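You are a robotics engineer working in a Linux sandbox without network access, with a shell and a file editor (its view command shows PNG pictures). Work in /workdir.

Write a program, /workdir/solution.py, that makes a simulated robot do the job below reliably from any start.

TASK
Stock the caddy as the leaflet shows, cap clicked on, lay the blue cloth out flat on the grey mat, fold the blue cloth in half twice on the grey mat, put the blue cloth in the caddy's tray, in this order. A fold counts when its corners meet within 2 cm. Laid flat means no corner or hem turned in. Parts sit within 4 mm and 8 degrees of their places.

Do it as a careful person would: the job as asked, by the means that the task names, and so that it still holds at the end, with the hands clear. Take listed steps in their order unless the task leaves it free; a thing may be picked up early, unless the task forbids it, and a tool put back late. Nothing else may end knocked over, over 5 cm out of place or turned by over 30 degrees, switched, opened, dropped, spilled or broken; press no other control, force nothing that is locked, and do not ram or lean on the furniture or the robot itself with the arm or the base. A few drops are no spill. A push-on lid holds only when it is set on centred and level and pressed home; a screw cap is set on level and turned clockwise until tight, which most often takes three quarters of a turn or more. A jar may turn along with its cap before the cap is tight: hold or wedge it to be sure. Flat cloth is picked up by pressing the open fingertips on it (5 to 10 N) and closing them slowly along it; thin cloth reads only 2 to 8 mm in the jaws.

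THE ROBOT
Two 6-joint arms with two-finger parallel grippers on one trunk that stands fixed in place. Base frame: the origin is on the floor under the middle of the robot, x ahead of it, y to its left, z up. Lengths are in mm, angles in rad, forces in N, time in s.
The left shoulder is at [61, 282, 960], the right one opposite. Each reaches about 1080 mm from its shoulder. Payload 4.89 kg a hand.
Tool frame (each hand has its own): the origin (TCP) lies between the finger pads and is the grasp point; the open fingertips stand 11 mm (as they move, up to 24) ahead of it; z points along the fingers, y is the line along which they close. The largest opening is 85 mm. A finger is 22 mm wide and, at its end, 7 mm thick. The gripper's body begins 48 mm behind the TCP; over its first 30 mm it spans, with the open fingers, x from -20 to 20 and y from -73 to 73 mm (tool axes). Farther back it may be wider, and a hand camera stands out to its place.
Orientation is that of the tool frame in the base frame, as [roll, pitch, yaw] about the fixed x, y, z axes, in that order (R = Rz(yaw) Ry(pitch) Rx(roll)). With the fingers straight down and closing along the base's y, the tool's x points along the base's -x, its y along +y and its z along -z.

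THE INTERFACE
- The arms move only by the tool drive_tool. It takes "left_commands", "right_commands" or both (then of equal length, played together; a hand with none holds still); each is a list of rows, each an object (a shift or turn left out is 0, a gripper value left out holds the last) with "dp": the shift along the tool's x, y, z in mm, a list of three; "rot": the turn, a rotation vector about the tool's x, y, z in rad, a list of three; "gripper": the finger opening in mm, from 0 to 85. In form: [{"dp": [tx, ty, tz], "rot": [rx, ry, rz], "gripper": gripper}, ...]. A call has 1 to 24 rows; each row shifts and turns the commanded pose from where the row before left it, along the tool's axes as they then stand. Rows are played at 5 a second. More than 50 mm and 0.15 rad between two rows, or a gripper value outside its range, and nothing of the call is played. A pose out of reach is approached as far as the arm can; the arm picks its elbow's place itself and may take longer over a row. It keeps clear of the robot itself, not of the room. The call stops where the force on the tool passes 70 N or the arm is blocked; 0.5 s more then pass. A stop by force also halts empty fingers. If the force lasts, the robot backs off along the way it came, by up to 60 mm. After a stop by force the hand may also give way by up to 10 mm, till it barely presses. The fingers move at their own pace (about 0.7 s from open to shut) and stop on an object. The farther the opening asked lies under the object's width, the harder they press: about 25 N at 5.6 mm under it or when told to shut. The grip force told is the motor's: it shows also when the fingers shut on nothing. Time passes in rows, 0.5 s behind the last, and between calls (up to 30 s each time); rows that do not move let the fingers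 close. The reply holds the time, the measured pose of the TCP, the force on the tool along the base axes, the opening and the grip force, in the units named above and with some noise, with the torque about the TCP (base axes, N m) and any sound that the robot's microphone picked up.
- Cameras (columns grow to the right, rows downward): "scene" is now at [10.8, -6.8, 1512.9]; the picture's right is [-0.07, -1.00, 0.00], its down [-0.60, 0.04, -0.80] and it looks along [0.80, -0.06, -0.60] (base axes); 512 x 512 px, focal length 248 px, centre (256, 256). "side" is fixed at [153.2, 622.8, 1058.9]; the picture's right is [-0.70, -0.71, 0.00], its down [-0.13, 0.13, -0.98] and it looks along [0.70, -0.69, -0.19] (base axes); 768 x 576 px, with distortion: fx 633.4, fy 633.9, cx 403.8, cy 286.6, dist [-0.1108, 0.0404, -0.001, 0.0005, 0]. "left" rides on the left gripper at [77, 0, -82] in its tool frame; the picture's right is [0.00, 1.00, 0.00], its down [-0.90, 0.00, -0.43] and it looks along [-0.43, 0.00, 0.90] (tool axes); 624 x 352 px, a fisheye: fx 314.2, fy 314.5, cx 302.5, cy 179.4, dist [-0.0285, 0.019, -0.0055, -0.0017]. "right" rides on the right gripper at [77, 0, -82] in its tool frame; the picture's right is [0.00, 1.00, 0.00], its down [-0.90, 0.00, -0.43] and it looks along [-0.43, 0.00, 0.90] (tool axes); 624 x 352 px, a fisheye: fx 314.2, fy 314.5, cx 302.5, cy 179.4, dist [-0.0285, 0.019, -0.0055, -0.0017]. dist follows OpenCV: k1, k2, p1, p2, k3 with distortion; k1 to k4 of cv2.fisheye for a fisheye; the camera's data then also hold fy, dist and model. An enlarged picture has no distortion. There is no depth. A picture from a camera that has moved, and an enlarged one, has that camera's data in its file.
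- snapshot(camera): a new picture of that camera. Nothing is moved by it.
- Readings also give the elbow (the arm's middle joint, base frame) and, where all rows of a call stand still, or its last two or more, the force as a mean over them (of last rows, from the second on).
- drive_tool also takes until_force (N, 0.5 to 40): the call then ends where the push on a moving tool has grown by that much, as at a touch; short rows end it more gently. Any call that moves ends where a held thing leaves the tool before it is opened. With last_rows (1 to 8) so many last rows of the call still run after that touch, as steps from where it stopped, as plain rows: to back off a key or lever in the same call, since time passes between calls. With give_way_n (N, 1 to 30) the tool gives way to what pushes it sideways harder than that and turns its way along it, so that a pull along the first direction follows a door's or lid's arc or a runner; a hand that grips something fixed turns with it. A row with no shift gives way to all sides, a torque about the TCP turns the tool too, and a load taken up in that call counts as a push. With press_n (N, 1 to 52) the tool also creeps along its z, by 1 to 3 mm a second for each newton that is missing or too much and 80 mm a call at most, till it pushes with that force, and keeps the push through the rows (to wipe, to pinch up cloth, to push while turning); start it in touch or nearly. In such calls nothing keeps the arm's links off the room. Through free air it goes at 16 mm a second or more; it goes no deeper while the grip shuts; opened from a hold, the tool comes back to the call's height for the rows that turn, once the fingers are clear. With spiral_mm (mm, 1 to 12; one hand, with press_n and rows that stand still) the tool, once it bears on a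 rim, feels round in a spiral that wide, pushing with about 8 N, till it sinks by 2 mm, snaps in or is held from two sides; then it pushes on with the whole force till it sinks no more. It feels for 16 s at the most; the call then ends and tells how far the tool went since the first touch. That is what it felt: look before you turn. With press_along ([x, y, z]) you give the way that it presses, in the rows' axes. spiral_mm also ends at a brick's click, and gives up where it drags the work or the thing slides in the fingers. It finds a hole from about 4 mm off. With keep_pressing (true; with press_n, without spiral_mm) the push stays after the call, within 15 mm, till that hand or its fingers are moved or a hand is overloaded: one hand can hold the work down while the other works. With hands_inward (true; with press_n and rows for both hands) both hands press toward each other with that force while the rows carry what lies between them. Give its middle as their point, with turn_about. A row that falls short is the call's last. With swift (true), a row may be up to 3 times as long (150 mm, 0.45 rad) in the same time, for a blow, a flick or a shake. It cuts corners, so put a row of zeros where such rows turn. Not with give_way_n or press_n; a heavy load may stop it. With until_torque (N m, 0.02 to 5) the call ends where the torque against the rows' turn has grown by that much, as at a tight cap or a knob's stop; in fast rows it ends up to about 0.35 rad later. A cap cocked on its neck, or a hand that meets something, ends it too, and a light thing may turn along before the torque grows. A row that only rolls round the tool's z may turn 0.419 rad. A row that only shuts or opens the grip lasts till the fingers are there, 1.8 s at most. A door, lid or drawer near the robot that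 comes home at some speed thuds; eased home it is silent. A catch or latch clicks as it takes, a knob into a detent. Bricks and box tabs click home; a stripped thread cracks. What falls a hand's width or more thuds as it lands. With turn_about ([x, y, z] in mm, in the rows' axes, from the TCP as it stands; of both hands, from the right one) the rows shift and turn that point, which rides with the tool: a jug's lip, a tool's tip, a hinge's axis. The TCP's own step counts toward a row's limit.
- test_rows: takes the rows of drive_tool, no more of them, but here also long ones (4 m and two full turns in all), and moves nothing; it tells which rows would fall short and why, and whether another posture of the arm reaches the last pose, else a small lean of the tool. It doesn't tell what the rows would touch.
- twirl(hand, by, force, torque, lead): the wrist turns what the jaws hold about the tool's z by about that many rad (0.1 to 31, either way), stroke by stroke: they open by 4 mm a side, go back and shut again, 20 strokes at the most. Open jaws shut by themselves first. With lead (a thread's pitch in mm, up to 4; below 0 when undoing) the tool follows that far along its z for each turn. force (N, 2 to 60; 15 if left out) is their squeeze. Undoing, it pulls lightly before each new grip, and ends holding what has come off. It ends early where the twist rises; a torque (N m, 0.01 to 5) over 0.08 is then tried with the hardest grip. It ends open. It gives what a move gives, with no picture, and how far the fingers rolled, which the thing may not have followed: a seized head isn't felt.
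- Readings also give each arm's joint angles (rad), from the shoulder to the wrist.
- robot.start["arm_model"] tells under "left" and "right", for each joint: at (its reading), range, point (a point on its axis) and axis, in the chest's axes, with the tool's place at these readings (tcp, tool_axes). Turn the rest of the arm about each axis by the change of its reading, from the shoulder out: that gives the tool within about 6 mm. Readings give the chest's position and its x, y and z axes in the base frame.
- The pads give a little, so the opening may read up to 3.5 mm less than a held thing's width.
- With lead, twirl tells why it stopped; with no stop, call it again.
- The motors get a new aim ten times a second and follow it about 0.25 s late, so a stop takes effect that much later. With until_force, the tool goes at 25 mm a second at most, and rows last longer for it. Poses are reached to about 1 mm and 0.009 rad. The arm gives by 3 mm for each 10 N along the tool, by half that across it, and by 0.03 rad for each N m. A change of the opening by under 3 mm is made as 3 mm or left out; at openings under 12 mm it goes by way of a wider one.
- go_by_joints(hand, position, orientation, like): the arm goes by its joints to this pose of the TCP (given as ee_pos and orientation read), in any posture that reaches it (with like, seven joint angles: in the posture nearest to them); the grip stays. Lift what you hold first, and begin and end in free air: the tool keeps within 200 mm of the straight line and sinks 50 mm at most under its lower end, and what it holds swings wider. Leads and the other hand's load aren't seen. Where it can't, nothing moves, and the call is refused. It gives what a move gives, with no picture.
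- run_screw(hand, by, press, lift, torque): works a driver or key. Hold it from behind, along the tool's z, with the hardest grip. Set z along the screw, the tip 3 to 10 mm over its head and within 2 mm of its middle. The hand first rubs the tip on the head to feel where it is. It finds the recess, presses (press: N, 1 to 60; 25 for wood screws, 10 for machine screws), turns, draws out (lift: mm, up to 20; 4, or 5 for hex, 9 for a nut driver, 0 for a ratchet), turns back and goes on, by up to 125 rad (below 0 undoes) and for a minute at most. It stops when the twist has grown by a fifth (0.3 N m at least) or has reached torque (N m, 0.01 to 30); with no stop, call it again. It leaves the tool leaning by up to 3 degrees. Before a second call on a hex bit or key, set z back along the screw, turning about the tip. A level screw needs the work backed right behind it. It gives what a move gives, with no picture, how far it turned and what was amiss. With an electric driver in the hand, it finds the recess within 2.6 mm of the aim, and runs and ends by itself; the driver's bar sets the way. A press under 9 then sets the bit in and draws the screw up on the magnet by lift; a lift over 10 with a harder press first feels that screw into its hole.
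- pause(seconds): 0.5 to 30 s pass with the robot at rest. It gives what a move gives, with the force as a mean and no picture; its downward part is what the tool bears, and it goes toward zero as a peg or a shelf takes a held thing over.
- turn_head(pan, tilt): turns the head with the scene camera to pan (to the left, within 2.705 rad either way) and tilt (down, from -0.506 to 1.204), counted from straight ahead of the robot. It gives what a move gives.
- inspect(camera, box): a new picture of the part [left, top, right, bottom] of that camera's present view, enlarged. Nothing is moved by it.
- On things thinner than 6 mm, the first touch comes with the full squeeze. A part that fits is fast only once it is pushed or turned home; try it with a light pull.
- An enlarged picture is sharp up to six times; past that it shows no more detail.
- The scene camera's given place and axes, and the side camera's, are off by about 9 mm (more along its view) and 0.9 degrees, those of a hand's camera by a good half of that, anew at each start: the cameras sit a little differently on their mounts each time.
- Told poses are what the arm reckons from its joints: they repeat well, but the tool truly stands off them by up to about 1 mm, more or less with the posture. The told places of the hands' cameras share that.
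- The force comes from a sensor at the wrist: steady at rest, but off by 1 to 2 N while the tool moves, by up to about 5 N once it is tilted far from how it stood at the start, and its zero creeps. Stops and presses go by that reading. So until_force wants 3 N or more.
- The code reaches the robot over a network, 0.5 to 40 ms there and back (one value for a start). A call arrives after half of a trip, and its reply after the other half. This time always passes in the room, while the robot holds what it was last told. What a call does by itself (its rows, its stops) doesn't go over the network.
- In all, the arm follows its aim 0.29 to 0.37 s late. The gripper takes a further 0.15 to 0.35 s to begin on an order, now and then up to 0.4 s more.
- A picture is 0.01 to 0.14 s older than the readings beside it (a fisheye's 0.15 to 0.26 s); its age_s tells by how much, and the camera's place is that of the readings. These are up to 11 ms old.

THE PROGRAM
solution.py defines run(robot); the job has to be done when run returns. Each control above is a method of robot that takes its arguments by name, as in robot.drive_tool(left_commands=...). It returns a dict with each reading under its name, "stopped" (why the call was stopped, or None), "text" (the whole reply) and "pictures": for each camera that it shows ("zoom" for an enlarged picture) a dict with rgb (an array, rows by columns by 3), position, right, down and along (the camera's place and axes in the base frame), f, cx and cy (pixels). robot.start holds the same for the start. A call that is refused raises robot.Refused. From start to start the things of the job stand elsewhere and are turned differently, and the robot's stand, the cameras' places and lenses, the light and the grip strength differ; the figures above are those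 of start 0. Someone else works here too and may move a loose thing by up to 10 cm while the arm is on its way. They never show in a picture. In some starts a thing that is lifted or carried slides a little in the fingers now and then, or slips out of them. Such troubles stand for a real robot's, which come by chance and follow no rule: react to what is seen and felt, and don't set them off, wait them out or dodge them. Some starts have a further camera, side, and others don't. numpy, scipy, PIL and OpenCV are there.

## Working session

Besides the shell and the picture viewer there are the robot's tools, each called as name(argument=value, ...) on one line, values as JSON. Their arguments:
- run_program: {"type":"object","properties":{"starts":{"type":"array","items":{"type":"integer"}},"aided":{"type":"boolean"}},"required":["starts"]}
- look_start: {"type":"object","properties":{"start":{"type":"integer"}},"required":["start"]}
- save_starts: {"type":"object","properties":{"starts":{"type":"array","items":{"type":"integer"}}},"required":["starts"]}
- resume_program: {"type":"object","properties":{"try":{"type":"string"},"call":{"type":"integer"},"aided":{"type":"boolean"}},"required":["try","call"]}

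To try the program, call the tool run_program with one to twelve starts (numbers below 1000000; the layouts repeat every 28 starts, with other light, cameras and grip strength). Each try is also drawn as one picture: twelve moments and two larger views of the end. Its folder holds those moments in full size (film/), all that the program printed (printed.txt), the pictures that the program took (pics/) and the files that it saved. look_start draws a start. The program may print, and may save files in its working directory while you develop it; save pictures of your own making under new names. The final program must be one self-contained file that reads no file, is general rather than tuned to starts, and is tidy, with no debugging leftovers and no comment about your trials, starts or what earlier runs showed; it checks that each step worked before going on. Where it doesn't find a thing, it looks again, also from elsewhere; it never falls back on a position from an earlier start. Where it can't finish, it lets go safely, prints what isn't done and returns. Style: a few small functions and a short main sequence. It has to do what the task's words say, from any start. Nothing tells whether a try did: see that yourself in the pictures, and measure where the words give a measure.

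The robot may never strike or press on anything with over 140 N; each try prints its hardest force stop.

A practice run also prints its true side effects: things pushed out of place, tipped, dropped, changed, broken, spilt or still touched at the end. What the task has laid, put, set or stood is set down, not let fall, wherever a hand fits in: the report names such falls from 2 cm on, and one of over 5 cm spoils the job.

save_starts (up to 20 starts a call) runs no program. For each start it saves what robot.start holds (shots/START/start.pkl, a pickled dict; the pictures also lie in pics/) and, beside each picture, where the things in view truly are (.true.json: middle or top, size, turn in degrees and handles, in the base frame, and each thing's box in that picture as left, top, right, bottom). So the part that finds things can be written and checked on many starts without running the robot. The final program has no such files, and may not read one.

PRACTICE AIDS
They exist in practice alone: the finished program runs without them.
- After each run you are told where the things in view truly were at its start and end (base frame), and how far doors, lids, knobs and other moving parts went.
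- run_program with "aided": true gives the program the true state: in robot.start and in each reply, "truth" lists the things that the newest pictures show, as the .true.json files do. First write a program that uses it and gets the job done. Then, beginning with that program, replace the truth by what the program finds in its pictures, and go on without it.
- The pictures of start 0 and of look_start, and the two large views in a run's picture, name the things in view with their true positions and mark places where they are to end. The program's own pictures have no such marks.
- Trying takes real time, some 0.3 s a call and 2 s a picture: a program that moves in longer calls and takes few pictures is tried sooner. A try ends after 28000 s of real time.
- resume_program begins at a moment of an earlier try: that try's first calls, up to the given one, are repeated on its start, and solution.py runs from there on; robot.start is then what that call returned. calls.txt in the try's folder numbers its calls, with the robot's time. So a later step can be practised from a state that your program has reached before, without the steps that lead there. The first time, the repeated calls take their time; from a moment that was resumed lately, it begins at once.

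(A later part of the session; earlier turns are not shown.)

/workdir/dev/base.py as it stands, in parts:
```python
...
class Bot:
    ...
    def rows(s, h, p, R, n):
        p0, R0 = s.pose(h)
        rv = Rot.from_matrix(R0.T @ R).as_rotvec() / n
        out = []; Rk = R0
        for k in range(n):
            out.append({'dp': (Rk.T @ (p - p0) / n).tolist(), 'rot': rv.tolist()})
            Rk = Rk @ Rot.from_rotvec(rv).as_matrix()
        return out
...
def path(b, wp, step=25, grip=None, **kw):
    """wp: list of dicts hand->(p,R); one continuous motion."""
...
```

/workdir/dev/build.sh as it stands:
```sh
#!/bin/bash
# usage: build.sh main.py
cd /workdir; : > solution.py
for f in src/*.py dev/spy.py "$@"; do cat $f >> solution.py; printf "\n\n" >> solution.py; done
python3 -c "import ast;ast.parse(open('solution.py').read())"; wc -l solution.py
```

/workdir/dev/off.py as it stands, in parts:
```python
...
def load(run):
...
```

View /tmp/a.png

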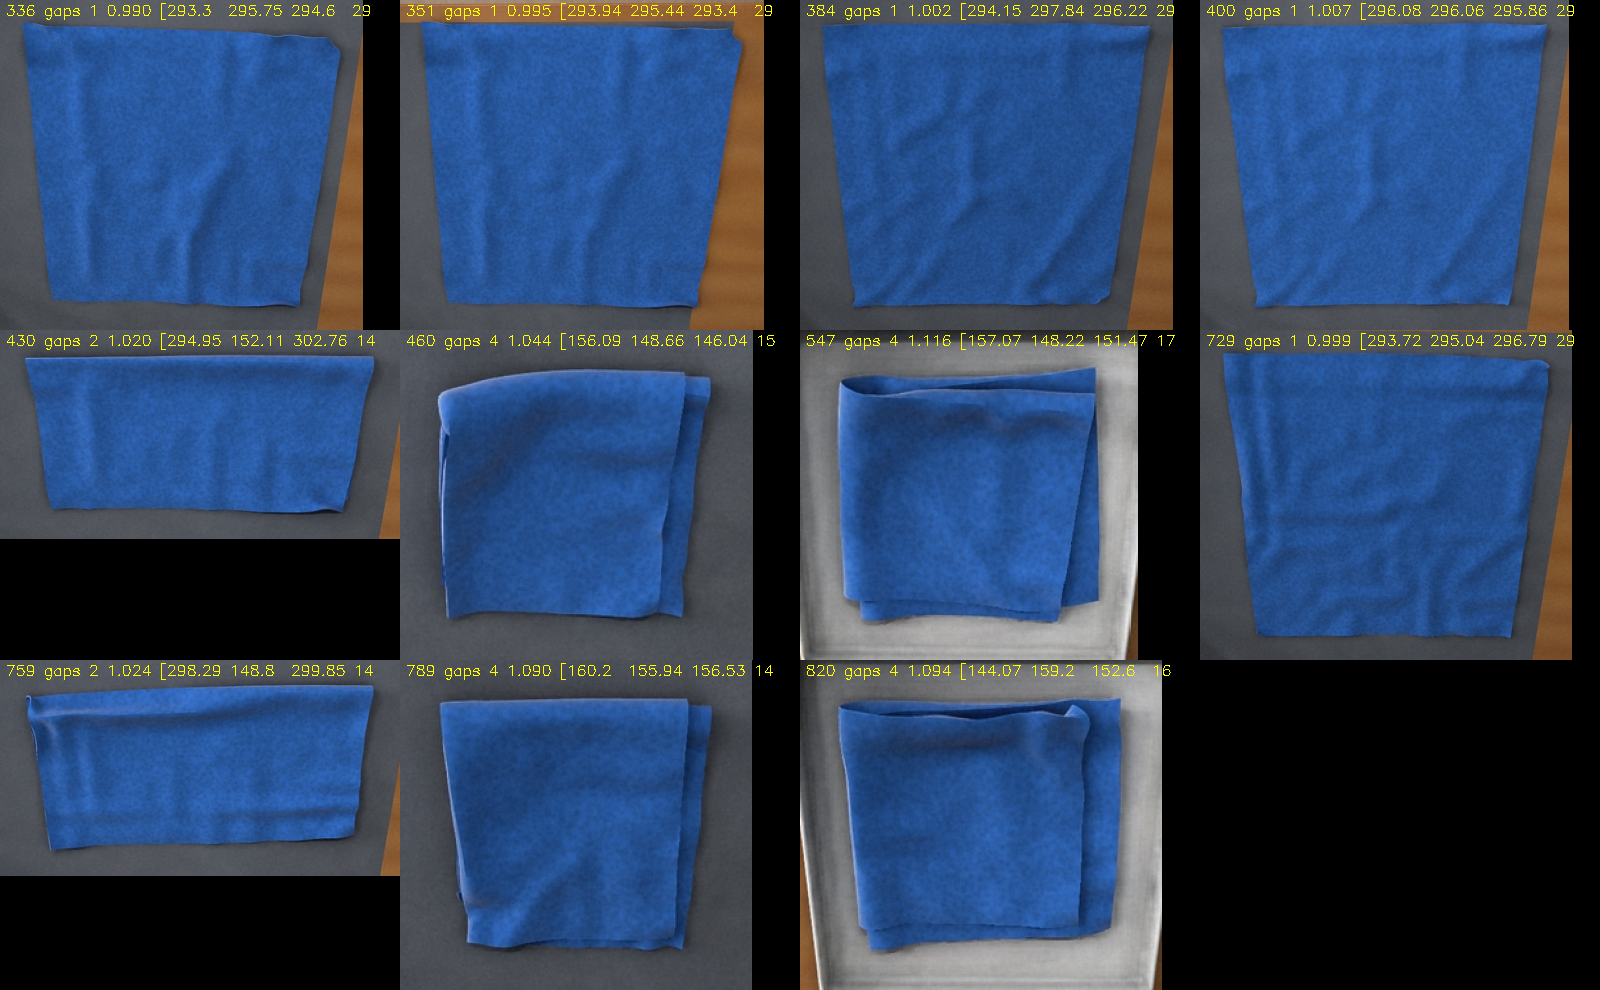

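```bash
cd /workdir; cat > dev/fold2.py <<'EOF'
"""per fold: measured and true geometry before the grip, at the arc's end and after release"""
import sys,glob,re,os,numpy as np
np.set_printoptions(precision=0,suppress=True,linewidth=220)
want=int(sys.argv[1]); rows=[]
for d in sorted(sum((glob.glob(f'/workdir/runs/{r}_*') for r in sys.argv[2:]),[])):
    if not os.path.exists(d+'/log.txt'): continue
    T=None; seq=[]; prev=None
    for l in open(d+'/log.txt'):
        if l.startswith('      T blue'): T=eval(l[l.index('[['):]); seq.append(T)
        elif l.startswith('## pinch overhang') and T:
            a=[np.array([float(x) for x in s.split()]) for s in re.findall(r'\[([^\]]*)\]',l)]; seq=[T]; m=a
        elif l.startswith('## gaps') and T:
            n=int(l.split()[2]); g=[np.array([float(x) for x in s.split()]) for s in re.findall(r'\[([^\]]*)\]',l)]
            if n==want and prev==want//2 and len(seq)>4:
                c0=np.array(seq[0][1]); near=np.argsort(c0[:,0])[:2]; far=np.argsort(c0[:,0])[2:]
                k=int(np.argmax([np.array(t[1])[near,2].mean() for t in seq])); arc=np.array(seq[k+1][1]); end=np.array(seq[-1][1])
                off=end[near].mean(0)-end[far].mean(0)
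                row=(-m[0][1],-m[0][2],610-c0[near,0].mean(),m[0][0],m[0][3],c0[far,0].mean()-610,pg[0][0],pg[0][2],arc[near,0].mean()-arc[far,0].mean(),arc[near,2].mean()-740,end[far,0].mean()-arc[far,0].mean(),off[0],off[1])
                rows.append(row)
                print(os.path.basename(d).replace('_start',':').ljust(9),'oh %3.0f %3.0f true %3.0f | far %3.0f %3.0f true %3.0f | above %3.0f %3.0f | arc dx %3.0f z %3.0f | drag %3.0f | off %3.0f %3.0f'%row,'top',seq[0][3],'sides',g[0])
            prev=n; pg=g
np.save('/tmp/rows.npy',rows)
EOF
python3 dev/fold2.py 4 087 088 089 090 091 093
```

```text
087:121   oh  19  17 true  15 | far 280 290 true 276 | above 299 304 | arc dx -14 z  25 | drag   0 | off   9   0 top 755.0 sides [149. 150. 155. 152.]
087:230   oh  18  24 true  14 | far 279 282 true 276 | above 294 302 | arc dx -16 z  26 | drag  -1 | off   6   1 top 754.0 sides [148. 153. 153. 151.]
087:231   oh  19  31 true  12 | far 281 279 true 277 | above 294 302 | arc dx -22 z  24 | drag   0 | off   4  -2 top 749.0 sides [144. 154. 154. 152.]
087:234   oh  22  24 true  16 | far 280 283 true 276 | above 295 302 | arc dx -19 z  26 | drag   1 | off   4   4 top 750.0 sides [148. 151. 152. 154.]
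087:237   oh  23  23 true  15 | far 280 286 true 277 | above 294 300 | arc dx -19 z  26 | drag  -2 | off   5   2 top 748.0 sides [147. 152. 153. 150.]
087:248   oh  23  30 true  16 | far 279 281 true 274 | above 293 301 | arc dx -20 z  26 | drag   2 | off   2   2 top 754.0 sides [146. 151. 154. 151.]
087:266   oh  17  22 true  12 | far 280 286 true 278 | above 294 301 | arc dx -16 z  24 | drag  -1 | off   8   0 top 749.0 sides [149. 152. 153. 151.]
087:276   oh  21  23 true  16 | far 279 286 true 276 | above 298 303 | arc dx -16 z  26 | drag   1 | off   6  -3 top 756.0 sides [150. 151. 154. 149.]
087:282   oh  21  26 true  14 | far 281 283 true 277 | above 295 301 | arc dx -19 z  26 | drag   0 | off   6   0 top 749.0 sides [149. 151. 151. 151.]
087:285   oh  21  22 true  15 | far 280 287 true 277 | above 294 302 | arc dx -16 z  26 | drag   2 | off   7   3 top 750.0 sides [147. 152. 154. 152.]
087:296   oh  22  24 true  16 | far 279 284 true 275 | above 295 300 | arc dx -20 z  26 | drag   0 | off   4   1 top 750.0 sides [147. 153. 153. 150.]
087:298   oh  23  25 true  17 | far 274 285 true 272 | above 295 302 | arc dx -24 z  26 | drag   2 | off  -1  -3 top 755.0 sides [147. 152. 150. 152.]
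088:104   oh  23  24 true  16 | far 279 286 true 275 | above 295 302 | arc dx -20 z  26 | drag   2 | off   3   2 top 749.0 sides [145. 153. 153. 151.]
088:111   oh  19  25 true  14 | far 279 286 true 278 | above 296 303 | arc dx -20 z  26 | drag   0 | off   3   4 top 748.0 sides [147. 152. 153. 153.]
088:120   oh  25  23 true  18 | far 278 281 true 274 | above 295 301 | arc dx -18 z  28 | drag   3 | off   6   2 top 754.0 sides [147. 152. 154. 155.]
088:120   oh  25  24 true  17 | far 281 285 true 276 | above 299 299 | arc dx -20 z  27 | drag   1 | off   2   4 top 758.0 sides [152. 151. 156. 153.]
088:266   oh  20  24 true  14 | far 278 286 true 276 | above 295 301 | arc dx -18 z  26 | drag  -3 | off   6   0 top 750.0 sides [148. 151. 153. 151.]
088:401   oh  19  24 true  14 | far 280 284 true 278 | above 295 301 | arc dx -18 z  26 | drag  -2 | off   8   1 top 748.0 sides [148. 152. 154. 150.]
088:402   oh  25  27 true  17 | far 277 285 true 274 | above 296 301 | arc dx -23 z  26 | drag  -2 | off   1   2 top 748.0 sides [146. 152. 153. 151.]
088:403   oh  20  24 true  16 | far 279 284 true 276 | above 298 300 | arc dx -20 z  25 | drag   2 | off   3   2 top 751.0 sides [147. 153. 153. 151.]
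088:405   oh  23  26 true  16 | far 278 284 true 276 | above 293 300 | arc dx -22 z  26 | drag  -0 | off   2   0 top 749.0 sides [145. 153. 154. 150.]
089:106   oh  18  26 true  15 | far 280 283 true 276 | above 297 301 | arc dx -18 z  25 | drag   1 | off   7  -1 top 751.0 sides [148. 152. 153. 151.]
089:115   oh  19  23 true  14 | far 280 286 true 277 | above 294 301 | arc dx -18 z  25 | drag   2 | off   6   1 top 748.0 sides [146. 153. 153. 151.]
089:120   oh  24  21 true  18 | far 279 285 true 276 | above 298 302 | arc dx -16 z  26 | drag   2 | off   6   1 top 756.0 sides [150. 151. 153. 153.]
089:266   oh  19  24 true  14 | far 281 285 true 278 | above 296 301 | arc dx -18 z  25 | drag  -4 | off   6  -2 top 750.0 sides [148. 152. 153. 151.]
089:400   oh  19  17 true  15 | far 279 290 true 278 | above 298 306 | arc dx -16 z  24 | drag   1 | off   6   0 top 756.0 sides [150. 153. 155. 152.]
089:406   oh  25  27 true  16 | far 275 282 true 273 | above 293 302 | arc dx -24 z  26 | drag  -0 | off  -2  -0 top 750.0 sides [146. 153. 152. 150.]
089:407   oh  20  25 true  15 | far 278 285 true 275 | above 294 301 | arc dx -18 z  26 | drag  -2 | off   4   2 top 748.0 sides [147. 152. 152. 151.]
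089:408   oh  24  30 true  16 | far 280 280 true 276 | above 297 302 | arc dx -22 z  26 | drag   4 | off   2   0 top 747.0 sides [145. 152. 153. 152.]
089:411   oh  22  26 true  16 | far 276 283 true 274 | above 293 301 | arc dx -24 z  26 | drag  -0 | off   2  -1 top 753.0 sides [145. 152. 153. 152.]
089:411   oh  17  19 true  12 | far 284 282 true 275 | above 300 302 | arc dx -12 z  24 | drag   0 | off  10  -2 top 764.0 sides [150. 152. 155. 151.]
090:409   oh  15  22 true  14 | far 281 285 true 278 | above 300 301 | arc dx -14 z  24 | drag   3 | off   8   2 top 757.0 sides [152. 153. 154. 150.]
091:407   oh  18  24 true  12 | far 281 290 true 278 | above 295 302 | arc dx -16 z  25 | drag   1 | off   6  -2 top 751.0 sides [154. 152. 152. 150.]
093:1014  oh  22  24 true  18 | far 276 285 true 274 | above 294 302 | arc dx -21 z  28 | drag   4 | off   2   2 top 750.0 sides [145. 151. 152. 152.]
093:1020  oh  22  26 true  16 | far 279 282 true 275 | above 295 302 | arc dx -18 z  26 | drag   3 | off   3   1 top 754.0 sides [149. 152. 153. 153.]
093:1021  oh  22  22 true  14 | far 280 285 true 278 | above 295 302 | arc dx -19 z  26 | drag   1 | off   6   0 top 749.0 sides [148. 153. 154. 150.]
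093:1022  oh  23  27 true  16 | far 278 284 true 276 | above 294 302 | arc dx -22 z  26 | drag   0 | off   2  -1 top 749.0 sides [144. 153. 155. 151.]
093:1023  oh  21  25 true  16 | far 279 286 true 275 | above 295 302 | arc dx -20 z  26 | drag   2 | off   2   4 top 748.0 sides [146. 151. 154. 153.]
093:1024  oh  23  28 true  16 | far 277 283 true 272 | above 294 302 | arc dx -22 z  25 | drag   2 | off   0   0 top 754.0 sides [146. 152. 153. 152.]
093:1025  oh  19  23 true  16 | far 278 285 true 276 | above 296 300 | arc dx -20 z  25 | drag   2 | off   2   5 top 749.0 sides [150. 151. 150. 153.]
093:1026  oh  19  26 true  15 | far 278 284 true 278 | above 294 301 | arc dx -22 z  25 | drag  -1 | off   4   1 top 750.0 sides [144. 153. 153. 150.]
093:1027  oh  20  30 true  12 | far 283 281 true 278 | above 295 301 | arc dx -20 z  26 | drag  -2 | off   6   3 top 749.0 sides [147. 154. 154. 152.]
093:1028  oh  23  29 true  17 | far 277 281 true 273 | above 295 301 | arc dx -22 z  26 | drag   2 | off   0   0 top 754.0 sides [146. 152. 154. 151.]
093:1029  oh  24  26 true  18 | far 278 284 true 274 | above 296 301 | arc dx -22 z  26 | drag  -1 | off   2   2 top 748.0 sides [145. 152. 154. 151.]
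093:1035  oh  17  24 true  12 | far 282 288 true 276 | above 295 303 | arc dx -10 z  26 | drag  10 | off  16   0 top 754.0 sides [156. 149. 146. 155.]
093:1035  oh  13  17 true  14 | far 287 289 true 276 | above 298 300 | arc dx  -0 z  24 | drag   1 | off  22   2 top 759.0 sides [160. 156. 157. 144.]
```

```bash
cd /workdir; python3 - <<'EOF'
import numpy as np
r=np.load('/tmp/rows.npy'); ohl,ohr,toh,fl,fr,tf,al,ar,arc,z,drag,off,oy=r.T
used=fl-(ohl+ohr)/2+4; ideal=used-off
print('used',used.mean(),used.std(),'off',off.mean(),off.std(),'ideal',ideal.mean(),ideal.std(), ideal.min(), ideal.max())
for name,X in dict(used=[used],true=[tf-toh],ohl=[ohl],ohr=[ohr],ohm=[(ohl+ohr)/2],ohmax=[np.maximum(ohl,ohr)],fl=[fl],fr=[fr],fmin=[np.minimum(fl,fr)],all=[ohl,ohr,fl,fr]).items():
    A=np.column_stack(X+[1+0*off]); c=np.linalg.lstsq(A,ideal,rcond=None)[0]; e=ideal-A@c; print(name,c.round(2),e.std().round(2),e.min().round(1),e.max().round(1))
EOF
python3 dev/fold2.py 2 087 088 089 090 091 093 | cut -c1-130; python3 - <<'EOF'
import numpy as np
r=np.load('/tmp/rows.npy'); ohl,ohr,toh,fl,fr,tf,al,ar,arc,z,drag,off,oy=r.T
used=(fl+fr)/2-(ohl+ohr)/2+7; ideal=used-off
print('used',used.mean(),used.std(),'off',off.mean(),off.std(),'ideal',ideal.mean(),ideal.std(), ideal.min(), ideal.max())
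for name,X in dict(used=[used],true=[tf-toh],ohm=[(ohl+ohr)/2],far=[(fl+fr)/2],both=[(ohl+ohr)/2,(fl+fr)/2]).items():
    A=np.column_stack(X+[1+0*off]); c=np.linalg.lstsq(A,ideal,rcond=None)[0]; e=ideal-A@c; print(name,c.round(2),e.std().round(2),e.min().round(1),e.max().round(1))
EOF
```

```text
used 260.5615217391304 4.088922717374084 off 4.891304347826087 3.9561633855870206 ideal 255.6702173913043 1.8281827388568253 249.85500000000002 259.40999999999997
used [1.300e-01 2.213e+02] 1.75 -6.4 3.6
true [  0.23 195.07] 1.71 -6.5 3.8
ohl [-1.9000e-01  2.5958e+02] 1.76 -6.5 3.4
ohr [-1.5000e-01  2.5936e+02] 1.77 -5.9 3.5
ohm [-2.3000e-01  2.6098e+02] 1.74 -6.3 3.3
ohmax [-1.9000e-01  2.6048e+02] 1.74 -5.9 3.4
fl [1.7000e-01 2.0776e+02] 1.79 -6.3 3.9
fr [1.3000e-01 2.1959e+02] 1.8 -6.2 3.9
fmin [1.5000e-01 2.1247e+02] 1.8 -6.3 3.9
all [-1.3000e-01 -1.2000e-01  1.0000e-02 -4.0000e-02  2.6933e+02] 1.73 -6.2 3.3
087:121   oh  25  23 true  16 | far 276 277 true 276 | above 296 295 | arc dx -20 z  24 | drag   0 | off   2   2 top 746.0 sides [
087:230   oh  26  23 true  15 | far 276 275 true 276 | above 293 292 | arc dx -22 z  17 | drag  -1 | off  -3  -0 top 745.0 sides [
087:231   oh  23  24 true  18 | far 277 275 true 276 | above 296 292 | arc dx -22 z  24 | drag   0 | off   2  -4 top 747.0 sides [
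087:234   oh  24  23 true  16 | far 278 275 true 276 | above 297 293 | arc dx -22 z  23 | drag   2 | off  -1  -3 top 746.0 sides [
087:237   oh  26  25 true  18 | far 277 275 true 276 | above 297 293 | arc dx -23 z  24 | drag   0 | off   0  -3 top 746.0 sides [
087:248   oh  27  24 true  15 | far 277 275 true 276 | above 296 292 | arc dx -22 z  16 | drag   4 | off  -4  -1 top 745.0 sides [
087:266   oh  26  24 true  15 | far 278 276 true 276 | above 294 294 | arc dx -23 z  22 | drag   0 | off  -2  -2 top 745.0 sides [
087:276   oh  25  25 true  18 | far 280 277 true 276 | above 297 296 | arc dx -19 z  26 | drag   0 | off   3   2 top 745.0 sides [
087:282   oh  27  24 true  18 | far 275 275 true 276 | above 294 294 | arc dx -22 z  24 | drag   2 | off   0  -4 top 745.0 sides [
087:285   oh  24  25 true  15 | far 278 275 true 276 | above 297 294 | arc dx -22 z  24 | drag   2 | off   0  -2 top 747.0 sides [
087:296   oh  26  26 true  17 | far 278 275 true 276 | above 295 294 | arc dx -25 z  23 | drag   4 | off  -2  -2 top 745.0 sides [
087:298   oh  28  32 true  12 | far 277 267 true 272 | above 298 290 | arc dx -27 z  18 | drag   2 | off  -8   0 top 745.0 sides [
088:104   oh  23  28 true  16 | far 279 273 true 276 | above 297 292 | arc dx -22 z  24 | drag   2 | off  -0  -4 top 744.0 sides [
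088:111   oh  25  25 true  18 | far 277 275 true 276 | above 295 291 | arc dx -22 z  26 | drag   0 | off   0  -4 top 746.0 sides [
088:120   oh  22  23 true  18 | far 281 279 true 277 | above 296 296 | arc dx -16 z  23 | drag  -0 | off   8   0 top 747.0 sides [
088:120   oh  24  21 true  18 | far 277 278 true 276 | above 294 294 | arc dx -16 z  24 | drag   0 | off   7   0 top 745.0 sides [
088:266   oh  25  25 true  14 | far 278 276 true 277 | above 295 295 | arc dx -22 z  22 | drag   1 | off  -1  -2 top 745.0 sides [
088:401   oh  26  24 true  18 | far 277 275 true 276 | above 295 292 | arc dx -22 z  24 | drag   2 | off   1  -3 top 745.0 sides [
088:402   oh  26  25 true  18 | far 278 276 true 276 | above 295 293 | arc dx -24 z  22 | drag   0 | off   0  -4 top 745.0 sides [
088:403   oh  23  24 true  14 | far 279 276 true 278 | above 298 293 | arc dx -20 z  22 | drag   3 | off   0  -2 top 745.0 sides [
088:405   oh  27  26 true  18 | far 275 274 true 274 | above 293 292 | arc dx -24 z  24 | drag   1 | off  -2  -2 top 745.0 sides [
089:106   oh  25  26 true  17 | far 279 276 true 274 | above 297 294 | arc dx -20 z  24 | drag   7 | off  -0   2 top 751.0 sides [
089:115   oh  24  24 true  18 | far 279 275 true 277 | above 297 292 | arc dx -20 z  22 | drag   1 | off   1  -2 top 747.0 sides [
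089:120   oh  23  24 true  18 | far 282 275 true 276 | above 297 295 | arc dx -18 z  23 | drag  -1 | off   5   3 top 746.0 sides [
089:266   oh  25  25 true  16 | far 277 276 true 276 | above 297 293 | arc dx -22 z  24 | drag   0 | off   0  -3 top 746.0 sides [
089:400   oh  24  23 true  16 | far 278 277 true 277 | above 294 295 | arc dx -18 z  24 | drag   2 | off   5  -0 top 746.0 sides [
089:406   oh  30  22 true  16 | far 274 277 true 276 | above 296 294 | arc dx -24 z  24 | drag   0 | off  -2  -2 top 745.0 sides [
089:407   oh  25  25 true  18 | far 279 275 true 276 | above 296 293 | arc dx -23 z  24 | drag   0 | off   0  -4 top 746.0 sides [
089:408   oh  26  24 true  18 | far 276 275 true 276 | above 294 294 | arc dx -24 z  24 | drag   1 | off   0  -4 top 746.0 sides [
089:411   oh  27  34 true  17 | far 272 262 true 266 | above 294 291 | arc dx -28 z  22 | drag   0 | off  -2   0 top 746.0 sides [
089:411   oh  24  24 true  16 | far 279 279 true 276 | above 296 296 | arc dx -20 z  22 | drag   3 | off   0   0 top 749.0 sides [
090:409   oh  25  26 true  18 | far 277 275 true 272 | above 295 290 | arc dx -18 z  24 | drag   2 | off   6   0 top 751.0 sides [
091:407   oh  26  26 true  21 | far 277 276 true 274 | above 296 294 | arc dx -22 z  25 | drag   4 | off   2  -1 top 749.0 sides [
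093:1014  oh  25  24 true  17 | far 275 275 true 276 | above 294 295 | arc dx -23 z  24 | drag   2 | off  -2  -3 top 750.0 sides [
093:1020  oh  27  22 true  14 | far 277 276 true 276 | above 297 295 | arc dx -23 z  16 | drag   2 | off  -5  -2 top 745.0 sides [
093:1021  oh  27  24 true  16 | far 275 275 true 275 | above 293 294 | arc dx -21 z  24 | drag   4 | off  -0  -4 top 745.0 sides [
093:1022  oh  26  23 true  15 | far 276 276 true 276 | above 293 295 | arc dx -24 z  22 | drag   2 | off  -1  -2 top 745.0 sides [
093:1023  oh  26  26 true  19 | far 278 273 true 274 | above 293 293 | arc dx -23 z  25 | drag   2 | off   0  -2 top 746.0 sides [
093:1024  oh  26  25 true  14 | far 277 276 true 274 | above 293 295 | arc dx -23 z  16 | drag   1 | off  -4  -1 top 745.0 sides [
093:1025  oh  25  21 true  17 | far 276 278 true 277 | above 295 295 | arc dx -23 z  22 | drag   0 | off   0  -2 top 746.0 sides [
093:1026  oh  24  24 true  18 | far 278 276 true 276 | above 296 294 | arc dx -22 z  24 | drag   4 | off   2  -2 top 746.0 sides [
093:1027  oh  24  25 true  19 | far 278 275 true 276 | above 296 293 | arc dx -20 z  24 | drag   2 | off   2  -4 top 746.0 sides [
093:1028  oh  25  25 true  14 | far 278 274 true 276 | above 297 293 | arc dx -24 z  16 | drag   2 | off  -5   0 top 745.0 sides [
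093:1029  oh  25  23 true  16 | far 278 276 true 277 | above 296 294 | arc dx -23 z  22 | drag   2 | off   0  -4 top 745.0 sides [
093:1035  oh  22  26 true  16 | far 279 280 true 274 | above 296 296 | arc dx -12 z  25 | drag   2 | off  10  -0 top 751.0 sides [
093:1035  oh  24  23 true  14 | far 277 282 true 272 | above 294 297 | arc dx -14 z  22 | drag   4 | off   8   2 top 752.0 sides [
used 258.4665217391304 3.2367833048523473 off 0.4891304347826087 3.46957134683996 ideal 257.97739130434786 3.140684247506125 245.06 263.94500000000005
used [  0.4  155.56] 2.87 -7.7 5.8
true [ 1.01 -2.73] 1.87 -4.7 3.3
ohm [ -0.81 278.23] 2.9 -8.3 5.6
far [ 0.66 76.35] 2.88 -8.0 6.0
both [ -0.35   0.43 148.36] 2.87 -7.7 5.8
```

```bash
cd /workdir; cat dev/res2.py; cat /tmp/m1.py; grep -h -A3 "^def tray_way" dev/old0*/*.py | grep "for y" | sort | uniq -c; for s in 1014 1025 1029 1021; do echo == $s; n=$(grep -n "## pinch {'right'" runs/093_start$s/log.txt | tail -1 | cut -d: -f1); sed -n "$((n-5)),$((n+20))p" runs/093_start$s/log.txt | cut -c1-175; done
```

```text
"""python3 dev/res2.py main.py RUN:CALL ... -> builds solution.py with restore() for these moments"""
import sys,re,subprocess
import numpy as np
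def place(l):
    a=re.search(r'\(\[([^\]]*)\], ([-\d.]+)\)',l); return [float(x) for x in a[1].split()],float(a[2])
D={}
for arg in sys.argv[2:]:
    run,call=arg.split(':')
    L=open(f'/workdir/runs/{run}/log.txt').read().split('\n')
    m=[eval(x) for x in re.findall(r'\[[^\]]*,[^\]]*\]',next(l for l in L if l.startswith('## table')))][:3]
    g=eval(next(l for l in L if l.startswith('## gains'))[9:])
    mats=[place(l) for l in L if l.startswith('## calib')]
    mat=(np.mean([x[0] for x in mats],0).tolist(),float(np.mean([x[1] for x in mats])))
    cad=[place(l) for l in L if l.startswith('## caddy') and float(l.split()[-1])>0.6][-1]
    t=float(next(l for l in L if l.startswith(call+' ')).split()[1]); D[t]=(m,g,mat,cad)
code=f'''
def restore(robot):
    D = {D}
    m, g, mat, cad = D[min(D, key=lambda t: abs(t - robot.start["time_s"]))]
    spy = Spy(robot)
    spy.start = dict(robot.start); spy.start["pictures"] = {{c: robot.snapshot(camera=c)["pictures"][c] for c in ("scene", "left", "right")}}
    rig = Rig(spy)
    rig.mounts = dict(zip(("scene", "left", "right"), map(np.array, m)))
    rig.gains = {{k: np.array(v) for k, v in g.items()}}
    room = Room(Place(np.array(mat[0]), mat[1]), find_table(rig.lens("scene"), mat[0][2]), None)
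    room.edge = Place(placed(room.mat, (-215, 0, 0)), room.mat.angle)
    room.caddy = Place(np.array(cad[0]), cad[1])
    trace("table", *m); trace("gains", g)
    trace("calib", room.mat); trace("caddy", room.caddy, 1.0)
    return rig, room
'''
open('/tmp/_res.py','w').write(code+open(sys.argv[1]).read())
subprocess.run(['bash','/workdir/dev/build.sh','/tmp/_res.py'])
def run(robot):
    rig, room = restore(robot)
    room.seated = list(LEAFLET_ORDER)
    try:
        stow_cloth(rig, room)
        check_caddy(rig, room)
    except Trouble as t:
        print("TROUBLE", t)
    withdraw(rig)
      2             for y, z in ((190, 160), (135, 143), (90, 132), (45, 98), (-15, 45), (-48, FLOOR + 7))]
== 1014
427 824.8 drive right=3 r[571.8, -100.7, 749.3] F[-2.9, 5.5, -0.4] w68.3 g0.0
428 826.7 drive right=6 r[599.9, -100.8, 749.2] F[-3.1, 5.0, -0.4] w68.3 g0.0
429 827.9 drive right=3 r[600.1, -100.0, 748.2] F[-3.2, 5.0, -0.2] w68.3 g0.1
430 830.5 drive right=10 r[582.6, -100.2, 750.8] F[-2.6, 5.4, 0.7] w3.7 g33.7
      T blue cloth [[658.0, -98.0, 744.0], [[726.0, -23.0, 747.0], [726.0, -30.0, 741.0], [731.0, -28.0, 742.0], [730.0, -29.0, 744.0]], 0.26, 758.0]
## pinch {'right': (3.7, 33.7)}
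431 836.0 drive right=24 r[725.1, -137.2, 928.4] F[-0.7, 1.6, -0.1] w3.7 g33.5
      T blue cloth [[726.0, -135.0, 848.0], [[791.0, -112.0, 780.0], [759.0, -81.0, 781.0], [767.0, -99.0, 770.0], [769.0, -101.0, 773.0]], 0.08, 928.0]
432 838.1 drive right=7 r[768.5, -181.5, 924.2] F[-1.1, 1.3, -0.5] w3.7 g33.6
      T blue cloth [[770.0, -181.0, 844.0], [[833.0, -206.0, 775.0], [833.0, -168.0, 776.0], [822.0, -186.0, 765.0], [821.0, -190.0, 767.0]], 0.07, 924.0]
433 None snaps camera=right
      T blue cloth [[770.0, -180.0, 844.0], [[834.0, -205.0, 775.0], [834.0, -167.0, 776.0], [822.0, -185.0, 765.0], [822.0, -189.0, 767.0]], 0.07, 924.0]
## follow ([ 772.58 -373.11  740.56], 0.014) 0.712 0.822
434 843.9 drive right=24 r[769.2, -411.6, 784.3] F[-0.9, 1.7, -0.1] w3.7 g33.7
      T blue cloth [[772.0, -364.0, 752.0], [[852.0, -306.0, 745.0], [842.0, -296.0, 754.0], [840.0, -291.0, 749.0], [838.0, -295.0, 747.0]], 0.22, 786.0]
435 844.8 drive right=1 r[770.1, -419.7, 777.3] F[-1.1, 1.2, 2.7] w3.9 g33.9
      T blue cloth [[772.0, -368.0, 751.0], [[852.0, -309.0, 745.0], [841.0, -299.0, 754.0], [840.0, -294.0, 749.0], [837.0, -298.0, 747.0]], 0.23, 780.0]
436 846.8 drive right=7 r[769.7, -437.5, 774.6] F[-0.8, 1.4, -0.1] w36.1 g0.1
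      T blue cloth [[772.0, -374.0, 748.0], [[851.0, -312.0, 745.0], [841.0, -302.0, 754.0], [839.0, -297.0, 749.0], [837.0, -301.0, 747.0]], 0.26, 768.0]
437 848.0 drive right=3 r[770.0, -437.9, 819.4] F[-0.8, 1.3, -0.3] w36.1 g0.1
438 849.3 drive right=3 r[769.8, -437.8, 890.5] F[0.0, 1.4, -0.4] w36.1 g0.1
439 851.1 drive right=6 r[736.2, -372.3, 1049.0] F[-0.5, 1.3, -0.5] w85.1 g0.1
440 852.0 drive right=1 r[736.2, -372.6, 1049.0] F[-0.4, 0.9, 0.0] w85.1 g0.1
441 None inspe camera=right box=[145, 0, 456, 258]
## gaps 4 1.047 [146.71 150.46 155.16 152.04] [4.98 2.14 4.84 1.87]
442 854.5 drive right=4 r[600.1, -480.3, 1100.1] F[-0.3, 1.3, -0.3] w85.1 g0.0
== 1025
418 818.6 drive right=3 r[570.8, -100.4, 747.8] F[-1.0, -1.6, -3.5] w68.5 g0.1
419 820.5 drive right=6 r[600.5, -100.4, 747.5] F[-1.3, -0.7, -3.8] w68.5 g0.2
420 821.8 drive right=3 r[599.1, -99.3, 747.5] F[-1.5, -0.6, -3.3] w68.5 g0.1
421 824.5 drive right=10 r[581.8, -99.1, 749.9] F[-0.7, 0.0, -2.3] w3.7 g42.0
      T blue cloth [[658.0, -98.0, 744.0], [[726.0, -22.0, 749.0], [728.0, -32.0, 741.0], [731.0, -28.0, 746.0], [731.0, -27.0, 748.0]], 0.26, 762.0]
## pinch {'right': (3.7, 42.0)}
422 830.0 drive right=24 r[725.7, -136.9, 927.7] F[-0.5, -0.2, -1.1] w3.3 g41.5
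      T blue cloth [[722.0, -135.0, 849.0], [[776.0, -87.0, 780.0], [743.0, -86.0, 775.0], [752.0, -89.0, 769.0], [762.0, -97.0, 770.0]], 0.07, 927.0]
423 832.0 drive right=7 r[770.4, -180.7, 923.6] F[-0.6, -0.1, -1.3] w3.3 g42.0
      T blue cloth [[770.0, -179.0, 844.0], [[841.0, -192.0, 776.0], [827.0, -165.0, 773.0], [827.0, -175.0, 766.0], [827.0, -186.0, 767.0]], 0.07, 923.0]
424 None snaps camera=right
## follow ([ 737.47 -371.8   739.48], 0.000) 0.674 0.677
425 838.1 drive right=24 r[769.0, -410.2, 782.9] F[-0.3, 0.0, -1.1] w3.3 g41.4
      T blue cloth [[773.0, -363.0, 752.0], [[853.0, -307.0, 745.0], [843.0, -295.0, 754.0], [845.0, -292.0, 748.0], [841.0, -294.0, 746.0]], 0.22, 785.0]
426 839.0 drive right=1 r[770.1, -418.4, 777.1] F[-0.7, -0.3, 3.7] w3.7 g41.6
      T blue cloth [[774.0, -367.0, 750.0], [[853.0, -309.0, 745.0], [843.0, -297.0, 754.0], [845.0, -295.0, 748.0], [841.0, -297.0, 746.0]], 0.23, 779.0]
427 841.0 drive right=7 r[769.0, -436.9, 773.7] F[-0.4, -0.1, -1.1] w36.3 g0.0
      T blue cloth [[776.0, -374.0, 749.0], [[855.0, -315.0, 745.0], [844.0, -303.0, 754.0], [847.0, -300.0, 748.0], [843.0, -302.0, 745.0]], 0.26, 766.0]
428 842.3 drive right=3 r[769.3, -436.7, 818.8] F[-0.3, -0.8, -1.0] w36.3 g0.1
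429 843.6 drive right=3 r[769.4, -436.7, 889.2] F[-0.9, 0.1, -1.3] w36.3 g0.0
430 845.5 drive right=6 r[734.8, -370.1, 1048.1] F[-0.2, -0.2, -1.5] w85.1 g0.0
431 846.4 drive right=1 r[734.9, -370.3, 1047.8] F[0.2, -0.2, -1.5] w85.1 g0.0
432 None inspe camera=right box=[145, 0, 460, 257]
## gaps 4 1.035 [144.81 151.28 154.1  151.  ] [3.42 1.99 4.26 1.99]
433 848.0 drive right=4 r[600.4, -480.4, 1099.4] F[-0.3, -1.0, -1.5] w85.1 g0.1
434 None inspe camera=scene box=[266, 219, 331, 279]
== 1029
422 813.0 drive right=23 r[573.0, -101.1, 745.7] F[1.9, 0.7, 0.8] w68.5 g0.2
423 814.2 drive right=3 r[573.1, -97.9, 748.7] F[1.6, 0.1, -0.3] w68.5 g0.2
424 816.1 drive right=6 r[600.4, -98.6, 748.2] F[1.1, 0.3, 0.5] w68.5 g0.1
425 818.8 drive right=10 r[583.0, -98.8, 750.6] F[3.4, 0.4, 1.8] w3.7 g43.9
      T blue cloth [[658.0, -96.0, 744.0], [[727.0, -22.0, 749.0], [727.0, -29.0, 741.0], [730.0, -25.0, 743.0], [731.0, -27.0, 744.0]], 0.25, 761.0]
## pinch {'right': (3.7, 43.9)}
426 824.3 drive right=24 r[728.4, -141.2, 927.5] F[0.3, 0.5, 0.1] w3.3 g44.0
      T blue cloth [[730.0, -138.0, 849.0], [[796.0, -115.0, 781.0], [762.0, -80.0, 782.0], [776.0, -100.0, 772.0], [776.0, -102.0, 774.0]], 0.07, 928.0]
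427 826.2 drive right=6 r[769.8, -182.8, 923.4] F[-0.3, 0.3, 0.4] w3.3 g43.7
      T blue cloth [[774.0, -183.0, 845.0], [[834.0, -209.0, 776.0], [838.0, -161.0, 778.0], [828.0, -190.0, 767.0], [827.0, -192.0, 769.0]], 0.07, 924.0]
428 None snaps camera=right
## follow ([ 773.23 -374.09  739.96], -0.001) 0.751 0.808
429 832.2 drive right=24 r[770.4, -413.4, 783.2] F[0.5, 0.3, 0.4] w3.3 g44.1
      T blue cloth [[774.0, -367.0, 752.0], [[853.0, -308.0, 745.0], [839.0, -296.0, 754.0], [841.0, -293.0, 751.0], [841.0, -297.0, 748.0]], 0.23, 785.0]
430 833.1 drive right=1 r[770.1, -421.0, 776.7] F[-0.5, 2.1, 5.2] w3.7 g44.1
      T blue cloth [[775.0, -373.0, 751.0], [[853.0, -312.0, 745.0], [840.0, -300.0, 754.0], [842.0, -298.0, 751.0], [842.0, -302.0, 748.0]], 0.23, 782.0]
431 835.1 drive right=7 r[770.7, -439.1, 773.0] F[1.0, 1.0, -0.1] w35.9 g0.0
      T blue cloth [[775.0, -378.0, 748.0], [[854.0, -315.0, 745.0], [841.0, -304.0, 754.0], [842.0, -301.0, 751.0], [842.0, -305.0, 749.0]], 0.26, 765.0]
432 836.4 drive right=3 r[771.3, -439.1, 818.3] F[0.8, 0.2, -0.5] w35.9 g0.0
433 837.7 drive right=3 r[771.3, -439.2, 889.8] F[0.7, -0.3, -0.8] w35.9 g0.1
434 839.6 drive right=6 r[737.1, -374.5, 1047.9] F[0.2, -0.7, 0.7] w84.7 g0.0
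435 840.5 drive right=1 r[737.1, -374.4, 1047.9] F[0.5, -0.3, 0.7] w84.7 g0.1
436 None inspe camera=right box=[148, 0, 458, 256]
## gaps 4 1.045 [146.32 150.18 155.15 152.03] [3.98 2.07 4.04 2.15]
437 842.1 drive right=4 r[599.6, -479.4, 1100.8] F[0.2, 0.1, 0.1] w84.7 g0.1
438 None inspe camera=scene box=[270, 219, 345, 279]
== 1021
415 782.5 drive right=3 r[573.6, -101.3, 747.6] F[-1.0, 4.1, -0.9] w68.3 g0.0
416 784.3 drive right=6 r[602.4, -99.8, 748.3] F[-1.7, 3.7, -1.1] w68.3 g0.0
417 785.5 drive right=3 r[602.4, -99.8, 748.3] F[-1.9, 3.8, -1.0] w68.3 g0.2
418 788.1 drive right=10 r[584.2, -100.6, 750.5] F[-1.0, 3.5, -0.3] w4.8 g12.7
      T blue cloth [[658.0, -97.0, 744.0], [[729.0, -25.0, 749.0], [724.0, -27.0, 741.0], [727.0, -26.0, 743.0], [731.0, -27.0, 748.0]], 0.26, 756.0]
## pinch {'right': (4.8, 12.7)}
419 793.5 drive right=24 r[726.9, -138.7, 928.2] F[0.5, -0.2, -0.7] w4.4 g9.5
      T blue cloth [[726.0, -136.0, 852.0], [[787.0, -91.0, 784.0], [742.0, -73.0, 784.0], [749.0, -81.0, 776.0], [785.0, -95.0, 782.0]], 0.07, 930.0]
420 795.5 drive right=7 r[771.2, -183.6, 923.5] F[0.6, 0.1, -0.1] w3.9 g8.6
      T blue cloth [[773.0, -180.0, 847.0], [[844.0, -186.0, 778.0], [831.0, -149.0, 780.0], [829.0, -159.0, 772.0], [841.0, -187.0, 776.0]], 0.06, 925.0]
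421 None snaps camera=right
## follow ([ 773.24 -373.44  739.76], -0.015) 0.809 0.860
422 801.2 drive right=24 r[773.5, -412.7, 783.5] F[1.4, 1.0, -0.5] w4.4 g9.4
      T blue cloth [[775.0, -367.0, 752.0], [[846.0, -301.0, 745.0], [842.0, -298.0, 756.0], [842.0, -294.0, 749.0], [839.0, -295.0, 746.0]], 0.21, 786.0]
423 802.0 drive right=1 r[773.8, -419.8, 777.0] F[1.6, 0.8, 4.2] w4.8 g11.6
      T blue cloth [[775.0, -370.0, 751.0], [[846.0, -303.0, 745.0], [842.0, -301.0, 756.0], [842.0, -297.0, 749.0], [839.0, -297.0, 746.0]], 0.22, 783.0]
424 804.0 drive right=7 r[774.3, -438.4, 774.2] F[1.2, 0.4, -0.7] w36.8 g0.0
      T blue cloth [[776.0, -379.0, 748.0], [[847.0, -310.0, 745.0], [844.0, -308.0, 756.0], [843.0, -303.0, 749.0], [841.0, -303.0, 746.0]], 0.26, 763.0]
425 805.2 drive right=3 r[774.3, -438.6, 819.5] F[1.3, 0.3, -1.3] w36.8 g0.1
426 806.4 drive right=3 r[774.1, -438.3, 888.2] F[1.2, 0.6, 0.0] w36.8 g0.1
427 808.2 drive right=6 r[738.0, -372.7, 1048.3] F[1.4, -0.7, -0.5] w85.1 g0.0
428 809.0 drive right=1 r[737.9, -372.5, 1049.0] F[1.0, -0.8, 0.2] w85.1 g0.1
429 None inspe camera=right box=[145, 0, 457, 254]
## gaps 4 1.061 [153.27 149.76 155.41 150.01] [3.87 2.97 3.55 2.85]
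430 811.4 drive right=4 r[600.8, -478.5, 1099.5] F[1.3, -0.2, -0.2] w85.1 g0.1
431 None inspe camera=scene box=[271, 215, 342, 275]
```

```bash
cd /workdir; wc -l src/*; cat src/80_fold.py
```

```text
   14 src/00_head.py
  112 src/10_geometry.py
  154 src/20_rig.py
  117 src/30_calib.py
  202 src/40_parts.py
   59 src/45_caddy.py
  198 src/50_room.py
  322 src/60_stock.py
  129 src/70_seecloth.py
  146 src/75_cloth.py
  107 src/77_edge.py
  196 src/78_flat.py
   44 src/80_fold.py
   40 src/90_main.py
 1840 total
# ---------------------------------------------------------------- folding the cloth

def fold(rig, room, layers):
    """Turns the cloth's near half over like a page; tells whether it has come out neatly on the mat.
    On a strip the right hand goes as the left, which has the loose corners."""
    lean = 0.25 * (layers - 1)
    taken = take_at_edge(rig, room, layers, lean)
    if taken is None:
        return False
    (quad, tips), ways = taken, {}
    ahead, left = axes_of(quad)
    for hand, far in zip(HANDS, quad[::3]):
        way = far - (INSET * SIDE[hand] + 2 * (layers - 1)) * left + 5 * layers * UP - tips[hand]
        length = past_edge(room, far) + past_edge(room, quad[1:3]).mean() + (7 if layers == 1 else 4)
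        ways[hand] = ways["left"] if ways and layers > 1 else way + (length - way @ ahead) * ahead
    arc = [({hand: tips[hand] + (1 - np.cos(t)) / 2 * way + 0.36 * np.sin(t) * (way @ ahead) * UP for hand, way in ways.items()},
            ahead, TILT * max(0, 1 - t / 2)) for t in np.linspace(0, np.pi, 13)[1:]]
    room.cloth = quad[::3].mean(0) - CLOTH_SIDE / 4 * ahead
    if not lay_hem(rig, room, arc, lean):
        return False
    errors, quad = deviation(rig, room, 2 * layers)
    return errors.max() < 12 + 2 * layers and on_mat(room, quad)


def tray_way(room):
    """The way of the packet's crease in over the tray's left wall."""
    return [({"right": placed(room.caddy, (-5, y, z))}, heading(room.caddy.angle - np.pi / 2), 0)
            for y, z in ((190, 160), (135, 143), (90, 132), (45, 98), (-15, 45), (-48, FLOOR + 7))]


def put_in_tray(rig, room):
    """Lifts the packet by its crease and lays it in the tray; tells whether it lies there neatly."""
    survey_caddy(rig, room)
    taken = take_at_edge(rig, room, 4)
    if taken is None:
        return False
    quad, tips = taken
    rig.follow(*(hem_poses(*stop, 0) for stop in peeled(tips, axes_of(quad)[0], 165) + tray_way(room)[:1]), step=14)
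    follow_caddy(rig, room)
    room.cloth = room.caddy.centre
    if not lay_hem(rig, room, tray_way(room)):
        return False
    errors, quad = deviation(rig, room, 4)
    return errors.max() < 16 and abs((quad - room.caddy.centre) @ turn(UP * room.caddy.angle)).max() < TRAY_SIDE / 2
```

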